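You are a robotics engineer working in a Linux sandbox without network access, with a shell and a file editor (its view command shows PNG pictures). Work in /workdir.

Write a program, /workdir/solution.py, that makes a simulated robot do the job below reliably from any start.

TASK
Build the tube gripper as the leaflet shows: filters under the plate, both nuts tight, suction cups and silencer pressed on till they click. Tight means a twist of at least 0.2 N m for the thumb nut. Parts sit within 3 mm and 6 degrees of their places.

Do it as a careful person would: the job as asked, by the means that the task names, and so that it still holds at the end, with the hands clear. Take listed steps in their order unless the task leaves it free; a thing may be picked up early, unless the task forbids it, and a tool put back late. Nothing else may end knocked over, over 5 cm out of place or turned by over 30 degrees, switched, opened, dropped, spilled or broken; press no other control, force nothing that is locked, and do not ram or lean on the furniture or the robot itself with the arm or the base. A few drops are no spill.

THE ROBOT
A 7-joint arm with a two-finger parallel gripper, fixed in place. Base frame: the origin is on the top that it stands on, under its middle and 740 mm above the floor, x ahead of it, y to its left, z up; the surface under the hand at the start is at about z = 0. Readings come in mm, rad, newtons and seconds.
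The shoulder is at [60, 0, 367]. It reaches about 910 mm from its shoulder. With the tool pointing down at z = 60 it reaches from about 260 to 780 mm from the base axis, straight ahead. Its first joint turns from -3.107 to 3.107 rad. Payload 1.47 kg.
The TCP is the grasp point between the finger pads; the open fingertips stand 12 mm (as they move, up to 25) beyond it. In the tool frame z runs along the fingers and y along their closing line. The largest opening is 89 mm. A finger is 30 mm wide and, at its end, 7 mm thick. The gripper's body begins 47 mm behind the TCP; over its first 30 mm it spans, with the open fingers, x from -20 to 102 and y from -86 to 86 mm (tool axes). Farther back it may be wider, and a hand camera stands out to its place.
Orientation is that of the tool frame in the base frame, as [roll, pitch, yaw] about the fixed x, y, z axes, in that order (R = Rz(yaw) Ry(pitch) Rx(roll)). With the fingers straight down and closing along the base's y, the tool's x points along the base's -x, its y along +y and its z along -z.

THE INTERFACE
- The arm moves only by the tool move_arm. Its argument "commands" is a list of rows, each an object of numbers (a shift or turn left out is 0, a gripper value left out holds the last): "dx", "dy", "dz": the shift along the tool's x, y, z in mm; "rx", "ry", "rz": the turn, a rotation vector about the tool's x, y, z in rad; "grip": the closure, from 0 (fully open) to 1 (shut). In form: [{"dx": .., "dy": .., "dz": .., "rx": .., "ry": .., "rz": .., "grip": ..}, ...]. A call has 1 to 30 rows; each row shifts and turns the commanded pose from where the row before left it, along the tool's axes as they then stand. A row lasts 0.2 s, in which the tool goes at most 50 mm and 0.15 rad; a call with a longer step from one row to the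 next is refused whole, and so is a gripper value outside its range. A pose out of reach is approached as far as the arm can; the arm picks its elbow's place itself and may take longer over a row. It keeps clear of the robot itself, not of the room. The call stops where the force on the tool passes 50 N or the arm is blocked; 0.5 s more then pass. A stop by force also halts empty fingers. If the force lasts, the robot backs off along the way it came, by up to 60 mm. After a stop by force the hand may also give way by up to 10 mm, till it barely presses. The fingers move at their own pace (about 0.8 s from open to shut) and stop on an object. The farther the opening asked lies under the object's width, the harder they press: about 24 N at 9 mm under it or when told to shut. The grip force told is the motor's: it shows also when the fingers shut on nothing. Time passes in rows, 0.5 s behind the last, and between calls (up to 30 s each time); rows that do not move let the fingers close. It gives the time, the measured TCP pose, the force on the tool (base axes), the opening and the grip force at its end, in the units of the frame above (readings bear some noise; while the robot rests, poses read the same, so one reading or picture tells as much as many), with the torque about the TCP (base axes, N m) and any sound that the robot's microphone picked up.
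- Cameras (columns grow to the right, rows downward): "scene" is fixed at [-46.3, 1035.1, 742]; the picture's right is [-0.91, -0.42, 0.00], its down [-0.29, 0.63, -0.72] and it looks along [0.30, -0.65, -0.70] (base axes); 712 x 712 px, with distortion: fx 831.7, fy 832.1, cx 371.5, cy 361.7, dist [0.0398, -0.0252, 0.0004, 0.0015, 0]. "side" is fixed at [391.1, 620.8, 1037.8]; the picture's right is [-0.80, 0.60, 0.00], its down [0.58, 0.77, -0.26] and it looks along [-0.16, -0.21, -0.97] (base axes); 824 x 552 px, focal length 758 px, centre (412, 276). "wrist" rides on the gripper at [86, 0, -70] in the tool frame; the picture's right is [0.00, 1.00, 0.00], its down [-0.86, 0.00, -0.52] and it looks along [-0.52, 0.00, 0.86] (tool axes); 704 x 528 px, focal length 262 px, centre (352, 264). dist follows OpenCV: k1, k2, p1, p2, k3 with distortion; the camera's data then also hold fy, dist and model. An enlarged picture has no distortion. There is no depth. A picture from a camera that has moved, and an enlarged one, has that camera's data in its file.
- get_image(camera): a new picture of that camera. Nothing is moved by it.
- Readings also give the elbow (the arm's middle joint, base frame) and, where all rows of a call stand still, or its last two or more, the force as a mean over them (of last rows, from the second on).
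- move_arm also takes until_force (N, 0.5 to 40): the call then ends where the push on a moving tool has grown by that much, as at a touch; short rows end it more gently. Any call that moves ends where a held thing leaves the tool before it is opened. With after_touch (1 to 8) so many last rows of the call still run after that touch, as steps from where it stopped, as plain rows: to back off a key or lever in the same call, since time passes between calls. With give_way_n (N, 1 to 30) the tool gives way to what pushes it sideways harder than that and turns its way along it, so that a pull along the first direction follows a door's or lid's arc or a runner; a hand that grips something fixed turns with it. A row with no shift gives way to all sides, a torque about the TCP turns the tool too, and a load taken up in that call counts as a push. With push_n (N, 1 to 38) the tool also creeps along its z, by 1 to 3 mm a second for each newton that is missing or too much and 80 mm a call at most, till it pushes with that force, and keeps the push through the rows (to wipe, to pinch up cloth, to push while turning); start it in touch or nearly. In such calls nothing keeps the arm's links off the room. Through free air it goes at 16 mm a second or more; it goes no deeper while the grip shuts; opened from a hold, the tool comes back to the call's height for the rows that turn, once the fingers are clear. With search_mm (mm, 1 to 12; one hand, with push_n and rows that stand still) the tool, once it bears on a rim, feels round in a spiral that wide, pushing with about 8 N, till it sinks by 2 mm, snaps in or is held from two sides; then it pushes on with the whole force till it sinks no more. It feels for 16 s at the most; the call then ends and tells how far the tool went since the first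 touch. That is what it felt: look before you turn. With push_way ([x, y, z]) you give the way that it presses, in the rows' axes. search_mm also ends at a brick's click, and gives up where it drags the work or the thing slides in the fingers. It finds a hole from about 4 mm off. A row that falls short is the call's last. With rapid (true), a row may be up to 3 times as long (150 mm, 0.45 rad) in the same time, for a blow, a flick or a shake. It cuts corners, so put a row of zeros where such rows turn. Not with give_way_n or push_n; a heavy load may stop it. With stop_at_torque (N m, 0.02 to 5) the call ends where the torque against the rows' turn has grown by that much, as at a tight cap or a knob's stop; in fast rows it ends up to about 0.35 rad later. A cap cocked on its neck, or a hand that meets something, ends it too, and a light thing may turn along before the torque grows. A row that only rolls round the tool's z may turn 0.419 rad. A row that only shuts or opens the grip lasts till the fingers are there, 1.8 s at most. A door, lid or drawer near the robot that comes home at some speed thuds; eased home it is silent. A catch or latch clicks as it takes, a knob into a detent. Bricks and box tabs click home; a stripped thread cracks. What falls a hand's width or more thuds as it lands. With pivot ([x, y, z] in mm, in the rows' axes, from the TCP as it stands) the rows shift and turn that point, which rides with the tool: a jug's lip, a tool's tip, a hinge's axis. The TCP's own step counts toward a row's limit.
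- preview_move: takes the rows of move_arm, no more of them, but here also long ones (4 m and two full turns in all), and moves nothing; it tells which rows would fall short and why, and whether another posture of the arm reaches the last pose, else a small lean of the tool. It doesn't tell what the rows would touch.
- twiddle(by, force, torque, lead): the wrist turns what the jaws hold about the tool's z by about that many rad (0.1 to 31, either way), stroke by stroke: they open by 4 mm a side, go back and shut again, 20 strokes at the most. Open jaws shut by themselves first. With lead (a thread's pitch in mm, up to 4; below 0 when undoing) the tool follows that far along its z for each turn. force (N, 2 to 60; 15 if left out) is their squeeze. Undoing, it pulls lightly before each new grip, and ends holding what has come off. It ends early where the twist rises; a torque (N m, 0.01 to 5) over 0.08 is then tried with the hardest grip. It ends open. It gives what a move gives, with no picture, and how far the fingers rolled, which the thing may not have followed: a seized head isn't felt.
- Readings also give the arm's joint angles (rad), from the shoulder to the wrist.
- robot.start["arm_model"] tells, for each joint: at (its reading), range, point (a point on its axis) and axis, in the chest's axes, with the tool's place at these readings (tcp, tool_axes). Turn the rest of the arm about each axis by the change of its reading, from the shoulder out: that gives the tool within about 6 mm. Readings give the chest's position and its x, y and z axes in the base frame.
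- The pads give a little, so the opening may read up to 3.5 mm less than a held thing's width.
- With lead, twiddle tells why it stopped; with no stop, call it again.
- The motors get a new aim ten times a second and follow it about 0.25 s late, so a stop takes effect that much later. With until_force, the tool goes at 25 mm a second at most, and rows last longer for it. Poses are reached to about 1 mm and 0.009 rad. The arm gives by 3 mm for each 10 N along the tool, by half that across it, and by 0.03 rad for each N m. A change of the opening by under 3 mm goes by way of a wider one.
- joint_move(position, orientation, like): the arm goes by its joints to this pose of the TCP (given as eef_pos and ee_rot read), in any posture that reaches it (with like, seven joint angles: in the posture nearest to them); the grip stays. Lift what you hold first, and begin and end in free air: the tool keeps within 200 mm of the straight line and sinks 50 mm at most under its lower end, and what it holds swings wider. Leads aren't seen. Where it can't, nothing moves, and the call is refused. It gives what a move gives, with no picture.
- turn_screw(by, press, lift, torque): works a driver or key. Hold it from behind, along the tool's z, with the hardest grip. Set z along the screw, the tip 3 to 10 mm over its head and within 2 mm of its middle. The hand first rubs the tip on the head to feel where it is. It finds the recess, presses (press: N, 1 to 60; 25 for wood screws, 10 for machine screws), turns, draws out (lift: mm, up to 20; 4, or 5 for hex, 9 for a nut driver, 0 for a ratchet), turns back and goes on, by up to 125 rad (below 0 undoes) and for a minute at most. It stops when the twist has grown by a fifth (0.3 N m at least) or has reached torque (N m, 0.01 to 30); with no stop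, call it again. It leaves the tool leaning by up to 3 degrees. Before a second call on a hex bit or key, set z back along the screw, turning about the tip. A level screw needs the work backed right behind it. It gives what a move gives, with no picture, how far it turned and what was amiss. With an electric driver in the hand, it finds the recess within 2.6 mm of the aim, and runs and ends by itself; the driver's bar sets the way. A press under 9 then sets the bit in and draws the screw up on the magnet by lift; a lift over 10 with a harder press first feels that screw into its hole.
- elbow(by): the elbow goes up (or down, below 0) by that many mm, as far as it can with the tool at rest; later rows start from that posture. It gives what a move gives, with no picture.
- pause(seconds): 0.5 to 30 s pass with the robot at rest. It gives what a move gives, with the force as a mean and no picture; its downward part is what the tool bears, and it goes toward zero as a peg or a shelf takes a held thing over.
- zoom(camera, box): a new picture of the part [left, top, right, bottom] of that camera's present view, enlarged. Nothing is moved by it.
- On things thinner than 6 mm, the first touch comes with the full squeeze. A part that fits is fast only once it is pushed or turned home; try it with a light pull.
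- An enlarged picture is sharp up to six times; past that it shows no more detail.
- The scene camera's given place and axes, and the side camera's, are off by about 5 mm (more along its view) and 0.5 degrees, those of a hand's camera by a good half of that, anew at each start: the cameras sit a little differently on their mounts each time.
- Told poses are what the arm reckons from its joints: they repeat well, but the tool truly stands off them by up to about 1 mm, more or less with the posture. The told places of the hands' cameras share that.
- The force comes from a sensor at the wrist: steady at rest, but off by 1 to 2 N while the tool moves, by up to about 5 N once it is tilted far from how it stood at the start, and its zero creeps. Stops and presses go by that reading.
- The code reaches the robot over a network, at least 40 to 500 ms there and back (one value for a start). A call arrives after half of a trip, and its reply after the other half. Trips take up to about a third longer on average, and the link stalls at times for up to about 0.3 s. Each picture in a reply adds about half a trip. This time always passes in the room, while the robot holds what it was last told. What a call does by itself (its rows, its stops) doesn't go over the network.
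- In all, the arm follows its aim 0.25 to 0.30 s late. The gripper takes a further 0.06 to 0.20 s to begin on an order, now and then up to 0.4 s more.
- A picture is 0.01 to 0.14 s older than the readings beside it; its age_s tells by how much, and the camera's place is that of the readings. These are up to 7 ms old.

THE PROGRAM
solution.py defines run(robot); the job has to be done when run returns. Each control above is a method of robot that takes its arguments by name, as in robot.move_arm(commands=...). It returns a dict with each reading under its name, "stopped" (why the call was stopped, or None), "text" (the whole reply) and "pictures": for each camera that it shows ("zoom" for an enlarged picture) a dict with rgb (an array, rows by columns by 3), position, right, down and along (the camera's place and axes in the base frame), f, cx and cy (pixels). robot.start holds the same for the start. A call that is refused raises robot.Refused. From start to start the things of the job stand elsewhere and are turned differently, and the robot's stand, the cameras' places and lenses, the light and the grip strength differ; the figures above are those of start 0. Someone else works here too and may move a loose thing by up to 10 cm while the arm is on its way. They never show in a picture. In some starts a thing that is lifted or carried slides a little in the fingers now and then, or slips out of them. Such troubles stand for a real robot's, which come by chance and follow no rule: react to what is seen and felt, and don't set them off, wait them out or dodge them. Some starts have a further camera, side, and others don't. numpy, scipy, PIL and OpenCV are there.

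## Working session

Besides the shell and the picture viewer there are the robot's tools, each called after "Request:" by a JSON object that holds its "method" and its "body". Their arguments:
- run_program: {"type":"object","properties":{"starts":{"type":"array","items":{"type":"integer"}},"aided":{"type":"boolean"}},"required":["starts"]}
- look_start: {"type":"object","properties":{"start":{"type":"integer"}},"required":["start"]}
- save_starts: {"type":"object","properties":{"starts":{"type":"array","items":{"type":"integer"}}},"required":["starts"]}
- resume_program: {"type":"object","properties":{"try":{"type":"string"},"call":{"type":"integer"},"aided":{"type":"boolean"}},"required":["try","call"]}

Start 0 reads:
time_s: 0.0
eef_pos: [231.8, 327.2, 318.6]
ee_rot: [3.141, -0.001, 3.14]
force: [0.0, 0.0, 0.0]
ft_torque: [0.0, 0.0, 0.0]
gripper_width: 88.8
grasp_force: 0.0
joint angles: [0.949, -0.328, 0.126, 2.395, 0.047, 1.073, -2.094]
elbow: [29.0, -33.0, 661.2]
chest position: [0.1, -0.0, 367.0]
chest axes: [[1.0, 0.0004, 0.0], [-0.0004, 1.0, 0.0], [0.0, 0.0, 1.0]]
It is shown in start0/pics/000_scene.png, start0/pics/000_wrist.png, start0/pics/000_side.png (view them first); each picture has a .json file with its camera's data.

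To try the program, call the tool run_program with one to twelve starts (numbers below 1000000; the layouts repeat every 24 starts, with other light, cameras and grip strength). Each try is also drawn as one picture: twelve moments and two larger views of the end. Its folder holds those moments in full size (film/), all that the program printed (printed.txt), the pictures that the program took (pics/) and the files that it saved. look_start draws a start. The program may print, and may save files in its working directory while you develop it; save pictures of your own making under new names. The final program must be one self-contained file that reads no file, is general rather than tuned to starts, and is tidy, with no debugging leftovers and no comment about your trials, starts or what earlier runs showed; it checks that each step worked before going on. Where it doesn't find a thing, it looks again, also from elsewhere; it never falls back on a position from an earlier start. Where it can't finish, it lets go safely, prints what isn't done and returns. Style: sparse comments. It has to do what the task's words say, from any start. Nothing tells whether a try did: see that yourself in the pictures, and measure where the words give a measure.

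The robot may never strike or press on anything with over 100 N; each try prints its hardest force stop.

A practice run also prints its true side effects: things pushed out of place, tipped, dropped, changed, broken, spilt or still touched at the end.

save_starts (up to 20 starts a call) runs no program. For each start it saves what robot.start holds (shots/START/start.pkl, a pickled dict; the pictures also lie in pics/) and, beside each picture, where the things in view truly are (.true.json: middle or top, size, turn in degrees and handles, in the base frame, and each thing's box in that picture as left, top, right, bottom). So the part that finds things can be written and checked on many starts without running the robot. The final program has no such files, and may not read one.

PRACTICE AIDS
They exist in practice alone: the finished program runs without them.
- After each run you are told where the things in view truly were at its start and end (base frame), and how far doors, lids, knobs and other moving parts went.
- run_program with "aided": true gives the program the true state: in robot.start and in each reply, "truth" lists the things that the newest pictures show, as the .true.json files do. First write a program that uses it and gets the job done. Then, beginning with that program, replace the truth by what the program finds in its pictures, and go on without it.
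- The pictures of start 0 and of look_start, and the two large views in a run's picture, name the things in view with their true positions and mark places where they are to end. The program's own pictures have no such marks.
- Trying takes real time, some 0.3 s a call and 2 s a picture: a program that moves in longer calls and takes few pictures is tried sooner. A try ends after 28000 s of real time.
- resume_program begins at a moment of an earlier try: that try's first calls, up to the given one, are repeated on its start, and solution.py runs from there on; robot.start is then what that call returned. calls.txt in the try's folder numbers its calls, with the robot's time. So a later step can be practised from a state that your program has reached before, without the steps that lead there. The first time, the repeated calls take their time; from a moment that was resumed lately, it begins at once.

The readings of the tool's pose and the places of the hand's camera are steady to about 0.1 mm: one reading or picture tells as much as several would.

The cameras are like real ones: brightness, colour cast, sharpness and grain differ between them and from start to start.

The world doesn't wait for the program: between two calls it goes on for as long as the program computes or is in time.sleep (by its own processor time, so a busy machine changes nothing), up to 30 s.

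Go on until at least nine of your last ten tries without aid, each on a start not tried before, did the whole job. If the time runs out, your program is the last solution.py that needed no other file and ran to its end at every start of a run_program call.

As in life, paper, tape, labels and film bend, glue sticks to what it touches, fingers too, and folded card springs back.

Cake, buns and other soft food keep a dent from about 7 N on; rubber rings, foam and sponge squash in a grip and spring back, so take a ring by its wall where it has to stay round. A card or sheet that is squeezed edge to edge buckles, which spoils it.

```bash
cd /workdir; ls -laR . | head -50; cat start0/pics/*.json; nproc; python3 -V; pip list 2>/dev/null
```

```text
.:
total 16
drwxr-xr-x  4 agent agent 4096 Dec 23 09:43 .
drwxr-xr-x 22 root  root  4096 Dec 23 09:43 ..
drwxr-xr-x  2 agent agent 4096 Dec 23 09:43 pics
drwxr-xr-x  3 agent agent 4096 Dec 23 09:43 start0

./pics:
total 8
drwxr-xr-x 2 agent agent 4096 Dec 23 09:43 .
drwxr-xr-x 4 agent agent 4096 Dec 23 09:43 ..

./start0:
total 12
drwxr-xr-x 3 agent agent 4096 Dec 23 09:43 .
drwxr-xr-x 4 agent agent 4096 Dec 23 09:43 ..
drwxr-xr-x 2 agent agent 4096 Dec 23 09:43 pics

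./start0/pics:
total 1844
drwxr-xr-x 2 agent agent   4096 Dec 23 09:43 .
drwxr-xr-x 3 agent agent   4096 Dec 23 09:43 ..
-rw-r--r-- 1 agent agent    273 Jan  1  1970 000_scene.json
-rw-r--r-- 1 agent agent 698102 Jan  1  1970 000_scene.png
-rw-r--r-- 1 agent agent    195 Jan  1  1970 000_side.json
-rw-r--r-- 1 agent agent 668841 Jan  1  1970 000_side.png
-rw-r--r-- 1 agent agent    193 Jan  1  1970 000_wrist.json
-rw-r--r-- 1 agent agent 493134 Jan  1  1970 000_wrist.png
{"position": [-46.3, 1035.1, 742.0], "right": [-0.9081, -0.4187, 0.0], "down": [-0.291, 0.6313, -0.7189], "along": [0.301, -0.6528, -0.6951], "f": 831.7, "cx": 371.5, "cy": 361.7, "fy": 832.1, "dist": [0.0398, -0.0252, 0.0004, 0.0015, 0], "model": "radial", "age_s": 0.105}{"position": [391.1, 620.8, 1037.8], "right": [-0.7988, 0.6016, 0.0], "down": [0.5808, 0.7712, -0.2607], "along": [-0.1568, -0.2082, -0.9654], "f": 758.3, "cx": 412.0, "cy": 276.0, "age_s": 0.11}{"position": [145.9, 327.2, 388.9], "right": [0.0012, 1.0, -0.0006], "down": [0.8575, -0.0007, 0.5145], "along": [0.5145, -0.001, -0.8575], "f": 261.8, "cx": 352.0, "cy": 264.0, "age_s": 0.116}2
Python 3.13.15
```

View /workdir/start0/pics/000_scene.png

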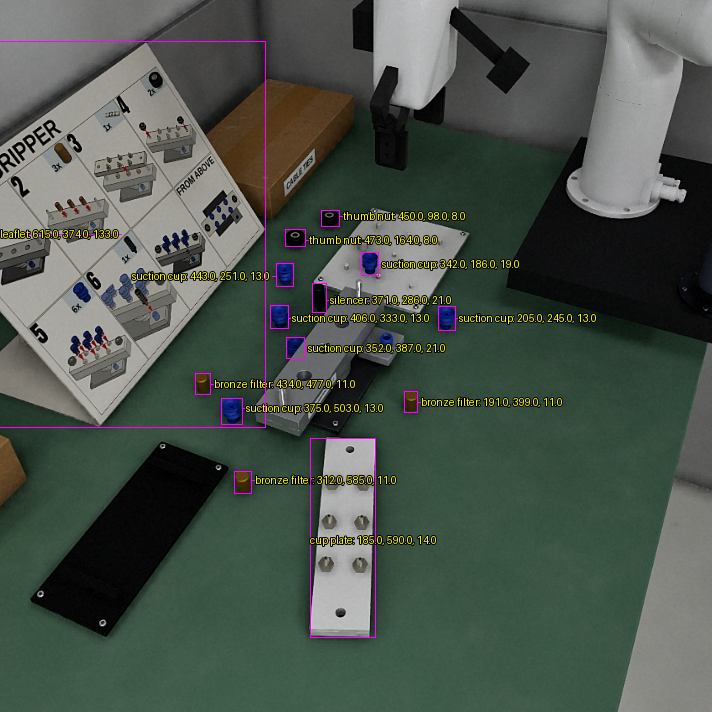

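View /workdir/start0/pics/000_wrist.png

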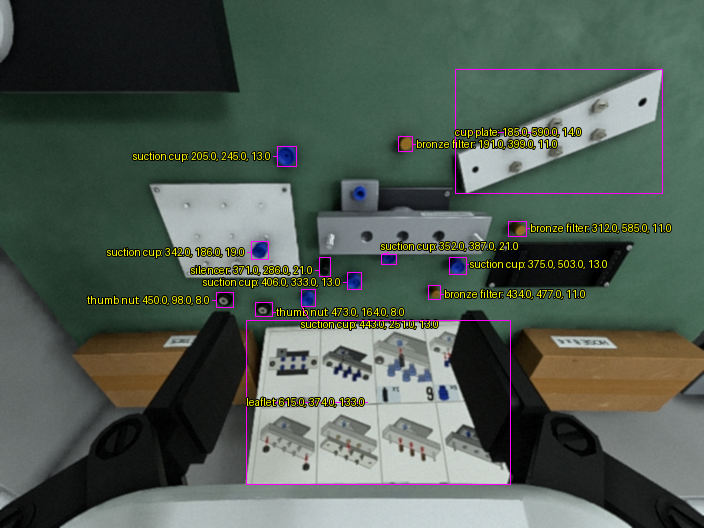

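View /workdir/start0/pics/000_side.png

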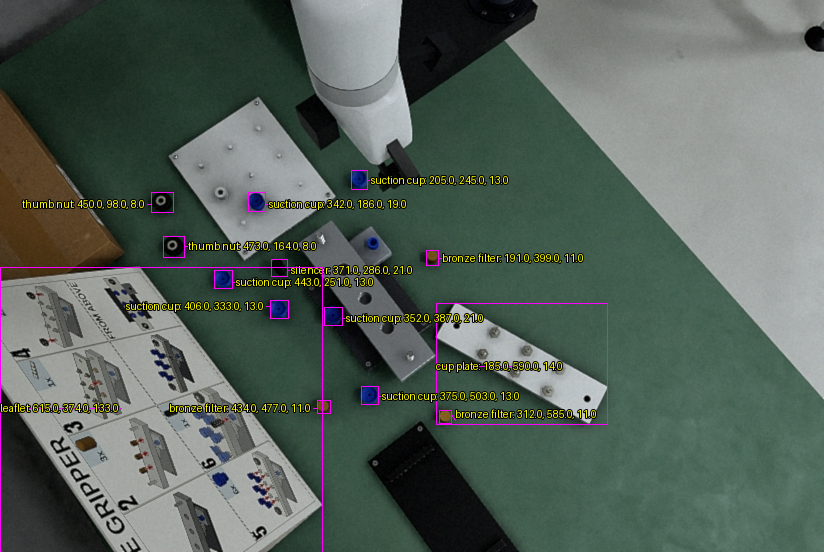

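Request:
{"method": "save_starts", "body": {"starts": [0,1,2,3,4,5,6,7,8,9,10,11]}}

```text
shots/0: start.pkl, pics/000_scene.true.json, pics/000_wrist.true.json, pics/000_side.true.json
shots/1: start.pkl, pics/000_scene.true.json, pics/000_wrist.true.json, pics/000_side.true.json
shots/2: start.pkl, pics/000_scene.true.json, pics/000_wrist.true.json, pics/000_side.true.json
shots/3: start.pkl, pics/000_scene.true.json, pics/000_wrist.true.json, pics/000_side.true.json
shots/4: start.pkl, pics/000_scene.true.json, pics/000_wrist.true.json, pics/000_side.true.json
shots/5: start.pkl, pics/000_scene.true.json, pics/000_wrist.true.json, pics/000_side.true.json
shots/6: start.pkl, pics/000_scene.true.json, pics/000_wrist.true.json, pics/000_side.true.json
shots/7: start.pkl, pics/000_scene.true.json, pics/000_wrist.true.json, pics/000_side.true.json
shots/8: start.pkl, pics/000_scene.true.json, pics/000_wrist.true.json, pics/000_side.true.json
shots/9: start.pkl, pics/000_scene.true.json, pics/000_wrist.true.json, pics/000_side.true.json
shots/10: start.pkl, pics/000_scene.true.json, pics/000_wrist.true.json, pics/000_side.true.json
shots/11: start.pkl, pics/000_scene.true.json, pics/000_wrist.true.json, pics/000_side.true.json
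```

```bash
cd /workdir; ls shots shots/0 shots/0/pics; cat shots/0/pics/*scene.true.json; python3 -c "
import pickle
d=pickle.load(open('shots/0/start.pkl','rb'))
for k,v in d.items():
    if k!='pictures': print(k, v)
for k,v in d['pictures'].items(): print(k,{a:(b if a!='rgb' else b.shape) for a,b in v.items()})
import cv2,scipy,numpy;print(cv2.__version__,scipy.__version__,numpy.__version__)
"
```

```text
shots:
0
1
10
11
2
3
4
5
6
7
8
9

shots/0:
pics
start.pkl

shots/0/pics:
000_scene.json
000_scene.png
000_scene.true.json
000_side.json
000_side.png
000_side.true.json
000_wrist.json
000_wrist.png
000_wrist.true.json
{"time_s": 0.0, "things": [{"name": "bronze filter", "centre": [434.0, 477.0, 11.0], "size": [16.0, 16.0, 22.0], "yaw": 5.0, "tilt": 0, "foot_top_z": [0.0, 22.0], "box": [195, 373, 210, 394]}, {"name": "bronze filter", "centre": [191.0, 399.0, 11.0], "size": [16.0, 16.0, 22.0], "yaw": 109.0, "tilt": 0, "foot_top_z": [0.0, 22.0], "box": [404, 391, 417, 412]}, {"name": "bronze filter", "centre": [312.0, 585.0, 11.0], "size": [16.0, 16.0, 22.0], "yaw": 30.0, "tilt": 0, "foot_top_z": [0.0, 22.0], "box": [234, 471, 251, 493]}, {"name": "cup plate", "centre": [185.0, 590.0, 14.0], "size": [234.0, 56.0, 28.0], "yaw": -67.0, "tilt": 0, "foot_top_z": [0.0, 28.0], "box": [310, 438, 375, 637]}, {"name": "thumb nut", "centre": [473.0, 164.0, 8.0], "size": [28.0, 28.0, 15.0], "yaw": -17.0, "tilt": 0, "foot_top_z": [0.0, 15.0], "box": [285, 229, 305, 246]}, {"name": "thumb nut", "centre": [450.0, 98.0, 8.0], "size": [28.0, 28.0, 15.0], "yaw": 109.0, "tilt": 0, "foot_top_z": [0.0, 15.0], "box": [321, 210, 339, 226]}, {"name": "suction cup", "centre": [406.0, 333.0, 13.0], "size": [22.0, 22.0, 25.0], "yaw": -175.0, "tilt": 0, "foot_top_z": [0.0, 25.0], "box": [270, 305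, 288, 328]}, {"name": "suction cup", "centre": [352.0, 387.0, 21.0], "size": [22.0, 22.0, 25.0], "yaw": -61.0, "tilt": 0, "foot_top_z": [8.0, 33.0], "box": [286, 337, 304, 358]}, {"name": "suction cup", "centre": [443.0, 251.0, 13.0], "size": [22.0, 22.0, 25.0], "yaw": -7.0, "tilt": 0, "foot_top_z": [0.0, 25.0], "box": [276, 263, 293, 286]}, {"name": "suction cup", "centre": [342.0, 186.0, 19.0], "size": [22.0, 22.0, 25.0], "yaw": 83.0, "tilt": 0, "foot_top_z": [6.0, 31.0], "box": [361, 252, 378, 275]}, {"name": "suction cup", "centre": [375.0, 503.0, 13.0], "size": [22.0, 22.0, 25.0], "yaw": 122.0, "tilt": 0, "foot_top_z": [0.0, 25.0], "box": [221, 398, 242, 424]}, {"name": "suction cup", "centre": [205.0, 245.0, 13.0], "size": [22.0, 22.0, 25.0], "yaw": -19.0, "tilt": 0, "foot_top_z": [0.0, 25.0], "box": [438, 306, 455, 330]}, {"name": "silencer", "centre": [371.0, 286.0, 21.0], "size": [16.0, 16.0, 42.0], "yaw": 35.0, "tilt": 0, "foot_top_z": [0.0, 42.0], "box": [312, 283, 326, 312]}, {"name": "leaflet", "centre": [615.0, 374.0, 133.0], "size": [420.0, 193.0, 265.0], "yaw": -87.0, "tilt": 0, "foot_top_z": [0.0, 265.0], "box": [-2, 41, 265, 427]}]}stopped None
text time_s: 0.0
eef_pos: [231.8, 327.2, 318.6]
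ee_rot: [3.141, -0.001, 3.14]
force: [0.0, 0.0, 0.0]
ft_torque: [0.0, 0.0, 0.0]
gripper_width: 88.8
grasp_force: 0.0
joint angles: [0.949, -0.328, 0.126, 2.395, 0.047, 1.073, -2.094]
elbow: [29.0, -33.0, 661.2]
chest position: [0.1, -0.0, 367.0]
chest axes: [[1.0, 0.0004, 0.0], [-0.0004, 1.0, 0.0], [0.0, 0.0, 1.0]]
time_s 0.0
eef_pos [231.8, 327.2, 318.6]
ee_rot [3.141, -0.001, 3.14]
force [0.0, 0.0, 0.0]
ft_torque [0.0, 0.0, 0.0]
gripper_width 88.8
grasp_force 0.0
joint angles [0.949, -0.328, 0.126, 2.395, 0.047, 1.073, -2.094]
elbow [29.0, -33.0, 661.2]
chest position [0.1, -0.0, 367.0]
chest axes [[1.0, 0.0004, 0.0], [-0.0004, 1.0, 0.0], [0.0, 0.0, 1.0]]
arm_model {'at': [0.95016, -0.32725, 0.12514, 2.39459, 0.04765, 1.07373, -2.0944], 'range': [[-3.05433, 3.05433], [-2.02458, 2.05949], [-3.05433, 3.05433], [-0.05236, 3.15905], [-3.05433, 3.05433], [-1.65806, 3.10669], [-3.05433, 3.05433]], 'point': [[60.0, 0.0, 0.0], [60.0, 0.0, 0.0], [5.2, -76.6, 277.5], [28.6, -32.7, 294.2], [194.5, 261.6, 198.5], [194.5, 261.6, 198.5], [232.4, 327.3, 101.4]], 'axis': [[0.0, 0.0, 1.0], [-0.8135, 0.5816, 0.0], [-0.1869, -0.2615, 0.9469], [-0.8759, 0.4809, -0.0401], [0.4394, 0.7605, -0.4781], [-0.8654, 0.5011, 0.0017], [-0.0022, -0.0004, -1.0]], 'slides': [False, False, False, False, False, False, False], 'tcp': [232.1, 327.3, -48.4], 'tool_axes': [[-1.0, 0.0014, 0.0022], [0.0014, 1.0, -0.0004], [-0.0022, -0.0004, -1.0]]}
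scene {'position': array([ -46.3, 1035.1,  742. ]), 'right': array([-0.9081, -0.4187,  0.    ]), 'down': array([-0.291 ,  0.6313, -0.7189]), 'along': array([ 0.301 , -0.6528, -0.6951]), 'f': 831.7, 'cx': 371.5, 'cy': 361.7, 'fy': 832.1, 'dist': array([ 0.0398, -0.0252,  0.0004,  0.0015,  0.    ]), 'model': 'radial', 'age_s': 0.105, 'rgb': (712, 712, 3)}
wrist {'position': array([145.9, 327.2, 388.9]), 'right': array([ 1.2e-03,  1.0e+00, -6.0e-04]), 'down': array([ 8.575e-01, -7.000e-04,  5.145e-01]), 'along': array([ 0.5145, -0.001 , -0.8575]), 'f': 261.8, 'cx': 352.0, 'cy': 264.0, 'age_s': 0.116, 'rgb': (528, 704, 3)}
side {'position': array([ 391.1,  620.8, 1037.8]), 'right': array([-0.7988,  0.6016,  0.    ]), 'down': array([ 0.5808,  0.7712, -0.2607]), 'along': array([-0.1568, -0.2082, -0.9654]), 'f': 758.3, 'cx': 412.0, 'cy': 276.0, 'age_s': 0.11, 'rgb': (552, 824, 3)}
4.12.0 1.16.1 2.3.5
```

Request:
{"method": "save_starts", "body": {"starts": [12,13,14,15,16,17,18,19,20,21,22,23]}}

```text
shots/12: start.pkl, pics/000_scene.true.json, pics/000_wrist.true.json, pics/000_side.true.json
shots/13: start.pkl, pics/000_scene.true.json, pics/000_wrist.true.json, pics/000_side.true.json
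shots/14: start.pkl, pics/000_scene.true.json, pics/000_wrist.true.json, pics/000_side.true.json
shots/15: start.pkl, pics/000_scene.true.json, pics/000_wrist.true.json, pics/000_side.true.json
shots/16: start.pkl, pics/000_scene.true.json, pics/000_wrist.true.json, pics/000_side.true.json
shots/17: start.pkl, pics/000_scene.true.json, pics/000_wrist.true.json, pics/000_side.true.json
shots/18: start.pkl, pics/000_scene.true.json, pics/000_wrist.true.json, pics/000_side.true.json
shots/19: start.pkl, pics/000_scene.true.json, pics/000_wrist.true.json, pics/000_side.true.json
shots/20: start.pkl, pics/000_scene.true.json, pics/000_wrist.true.json, pics/000_side.true.json
shots/21: start.pkl, pics/000_scene.true.json, pics/000_wrist.true.json, pics/000_side.true.json
shots/22: start.pkl, pics/000_scene.true.json, pics/000_wrist.true.json, pics/000_side.true.json
shots/23: start.pkl, pics/000_scene.true.json, pics/000_wrist.true.json, pics/000_side.true.json
```

```bash
cd /workdir; cat > /tmp/m.py <<'E'
import pickle,json,numpy as np,cv2,glob
for s in range(24):
    try: d=pickle.load(open(f'shots/{s}/start.pkl','rb'))
    except: continue
    print(s,d['eef_pos'],d['ee_rot'],d['gripper_width'],{k:(v['rgb'].shape[:2],round(v['f'])) for k,v in d['pictures'].items()}, d['pictures']['scene']['position'], d['joint angles'])
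E
python3 /tmp/m.py; python3 -c "import torch" ; python3 -c "import sklearn"; python3 -c "import matplotlib"; which gcc g++; free -g
```

```text
0 [231.8, 327.2, 318.6] [3.141, -0.001, 3.14] 88.8 {'scene': ((712, 712), 832), 'wrist': ((528, 704), 262), 'side': ((552, 824), 758)} [ -46.3 1035.1  742. ] [0.949, -0.328, 0.126, 2.395, 0.047, 1.073, -2.094]
1 [366.9, 290.4, 379.2] [-3.142, 0.0, -3.14] 88.8 {'scene': ((712, 712), 803), 'wrist': ((528, 704), 262), 'side': ((552, 824), 685)} [ -11.7 1070.   795.9] [0.675, -0.185, 0.075, 2.089, 0.014, 1.239, -2.398]
2 [290.0, 341.6, 330.6] [-3.141, 0.0, -3.14] 88.7 {'scene': ((712, 712), 764), 'wrist': ((528, 704), 262), 'side': ((552, 824), 673)} [-200.7 1112.8  702.9] [0.869, -0.194, 0.103, 2.236, 0.023, 1.098, -2.183]
3 [414.6, 0.8, 378.5] [-3.142, 0.002, -3.141] 88.8 {'scene': ((712, 712), 737), 'wrist': ((528, 704), 262), 'side': ((552, 824), 710)} [385.6 878.3 731. ] [1.332, -0.904, -0.935, 2.246, -0.686, 1.548, -2.489]
4 [445.0, 127.2, 279.4] [-3.14, 0.0, 3.14] 88.7 {'scene': ((712, 712), 817), 'wrist': ((528, 704), 262), 'side': ((552, 824), 608)} [976.9  -7.3 856.1] [1.621, -0.473, -1.206, 2.328, -0.513, 1.056, -2.416]
5 [438.7, -145.3, 321.4] [3.142, 0.0, 3.14] 88.8 {'scene': ((712, 712), 798), 'wrist': ((528, 704), 262), 'side': ((552, 824), 758)} [1250.    79.9  421.8] [-1.063, -0.26, 0.649, 2.272, 0.176, 1.084, 2.63]
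6 [529.8, 0.5, 379.5] [3.141, 0.0, 3.141] 88.8 {'scene': ((712, 712), 671), 'wrist': ((528, 704), 262), 'side': ((552, 824), 633)} [ 959.3 -386.2  768.7] [1.733, -0.698, -1.349, 1.876, -0.681, 1.475, -2.616]
7 [480.4, -39.8, 348.0] [3.142, 0.0, 3.142] 88.8 {'scene': ((712, 712), 731), 'wrist': ((528, 704), 262), 'side': ((552, 824), 578)} [ 996.  -102.3  840.6] [1.513, -0.906, -1.196, 2.098, -0.824, 1.51, -2.566]
8 [259.4, 438.8, 339.2] [3.141, 0.0, 3.141] 89.0 {'scene': ((712, 712), 777), 'wrist': ((528, 704), 262), 'side': ((552, 824), 653)} [602.  905.1 860.4] [1.047, 0.033, 0.099, 1.967, -0.003, 1.141, -1.993]
9 [405.9, -222.2, 329.7] [-3.142, 0.0, -3.141] 88.8 {'scene': ((712, 712), 761), 'wrist': ((528, 704), 262), 'side': ((552, 824), 758)} [109.3 600.3 649. ] [-0.698, -0.195, 0.12, 2.239, 0.026, 1.096, 2.55]
10 [77.4, -491.3, 302.6] [3.142, 0.0, -3.142] 88.8 {'scene': ((712, 712), 854), 'wrist': ((528, 704), 262), 'side': ((552, 824), 661)} [1040.1 -446.7  755.3] [-1.482, 0.096, -0.056, 2.0, 0.007, 1.045, 1.6]
11 [475.5, -243.1, 284.6] [-3.141, 0.0, -3.141] 88.8 {'scene': ((712, 712), 725), 'wrist': ((528, 704), 262), 'side': ((552, 824), 619)} [-138.2  666.1  773.5] [-0.904, 0.089, 0.384, 2.07, -0.04, 0.99, 2.642]
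12 [332.0, -198.9, 336.9] [3.142, 0.002, 3.142] 88.8 {'scene': ((712, 712), 980), 'wrist': ((528, 704), 262), 'side': ((552, 824), 758)} [1470.   178.3  927.6] [-0.897, -0.476, 0.232, 2.452, 0.117, 1.157, 2.403]
13 [284.8, -315.9, 348.2] [3.142, 0.0, 3.142] 88.9 {'scene': ((712, 712), 768), 'wrist': ((528, 704), 262), 'side': ((552, 824), 676)} [941.4  16.4 833.2] [-1.052, -0.29, 0.091, 2.276, 0.028, 1.154, 2.164]
14 [463.1, 20.2, 331.2] [-3.14, 0.0, -3.138] 88.7 {'scene': ((712, 712), 704), 'wrist': ((528, 704), 262), 'side': ((552, 824), 610)} [1050.5  267.   808.1] [1.569, 1.086, -1.988, 2.176, 0.942, 1.599, 2.416]
15 [370.7, -278.6, 332.7] [-3.14, -0.002, -3.14] 88.7 {'scene': ((712, 712), 980), 'wrist': ((528, 704), 262), 'side': ((552, 824), 682)} [-226.9  685.6 1047.2] [-0.857, -0.176, 0.12, 2.213, 0.021, 1.105, 2.391]
16 [427.7, 319.4, 346.4] [-3.141, 0.0, -3.14] 88.8 {'scene': ((712, 712), 980), 'wrist': ((528, 704), 262), 'side': ((552, 824), 724)} [-278.2  799.1  850.4] [0.592, 0.047, 0.126, 1.93, -0.005, 1.166, -2.423]
17 [371.5, 129.1, 382.9] [3.138, 0.0, 3.141] 88.9 {'scene': ((712, 712), 765), 'wrist': ((528, 704), 262), 'side': ((552, 824), 758)} [-193.5  881.6  769.6] [1.197, -0.627, -0.63, 2.321, -0.358, 1.361, -2.4]
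18 [-6.2, 417.6, 345.7] [3.141, 0.0, 3.141] 88.7 {'scene': ((712, 712), 711), 'wrist': ((528, 704), 262), 'side': ((552, 824), 758)} [ 18.7 788.9 930.6] [1.623, -0.168, 0.098, 2.166, 0.017, 1.141, -1.429]
19 [322.0, 232.0, 282.1] [3.141, 0.002, 3.141] 88.9 {'scene': ((712, 712), 945), 'wrist': ((528, 704), 262), 'side': ((552, 824), 638)} [-276.7  937.1  665.3] [0.735, -0.353, -0.01, 2.529, -0.005, 0.963, -2.414]
20 [440.7, 99.6, 342.2] [3.141, 0.0, -3.14] 88.8 {'scene': ((712, 712), 706), 'wrist': ((528, 704), 262), 'side': ((552, 824), 758)} [-93.8 839.9 703.3] [1.595, -0.705, -1.087, 2.229, -0.63, 1.34, -2.349]
21 [219.6, -318.4, 309.7] [3.142, 0.0, -3.141] 88.8 {'scene': ((712, 712), 843), 'wrist': ((528, 704), 262), 'side': ((552, 824), 547)} [805.1 311.9 685.2] [-1.182, -0.365, 0.07, 2.456, 0.028, 1.051, 2.011]
22 [433.9, -262.7, 291.5] [-3.141, 0.0, 3.142] 88.8 {'scene': ((712, 712), 798), 'wrist': ((528, 704), 262), 'side': ((552, 824), 546)} [1004.2  -68.2  901.3] [-0.604, -0.003, -0.009, 2.15, 0.0, 0.993, 2.529]
23 [432.4, 313.7, 356.6] [3.142, 0.0, 3.141] 88.7 {'scene': ((712, 712), 980), 'wrist': ((528, 704), 262), 'side': ((552, 824), 758)} [-416.6 1281.9  889.1] [0.595, 0.038, 0.106, 1.909, -0.005, 1.194, -2.438]
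               total        used        free      shared  buff/cache   available
Mem:               3           0           3           0           0           3
Swap:              0           0           0Traceback (most recent call last):
  File "<string>", line 1, in <module>
    import torch
ModuleNotFoundError: No module named 'torch'
Traceback (most recent call last):
  File "<string>", line 1, in <module>
    import sklearn
ModuleNotFoundError: No module named 'sklearn'
Traceback (most recent call last):
  File "<string>", line 1, in <module>
    import matplotlib
ModuleNotFoundError: No module named 'matplotlib'
which: no gcc in (/usr/local/sbin:/usr/local/bin:/usr/sbin:/usr/bin:/sbin:/bin)
which: no g++ in (/usr/local/sbin:/usr/local/bin:/usr/sbin:/usr/bin:/sbin:/bin)
```

```bash
cd /workdir; mkdir -p tmp; cat > /tmp/m.py <<'E'
import pickle,json,numpy as np,cv2,glob
for cam,name in (('wrist','w'),('scene','s')):
  for g in range(4):
    ims=[]
    for s in range(g*6,g*6+6):
        d=pickle.load(open(f'shots/{s}/start.pkl','rb'))
        im=d['pictures'][cam]['rgb'][...,::-1].copy()
        cv2.putText(im,str(s),(5,25),0,0.9,(0,255,255),2)
        ims.append(im)
    cv2.imwrite(f'tmp/{name}{g}.png',np.vstack([np.hstack(ims[:3]),np.hstack(ims[3:])]))
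E
python3 /tmp/m.py
```

```text
(no output)
```

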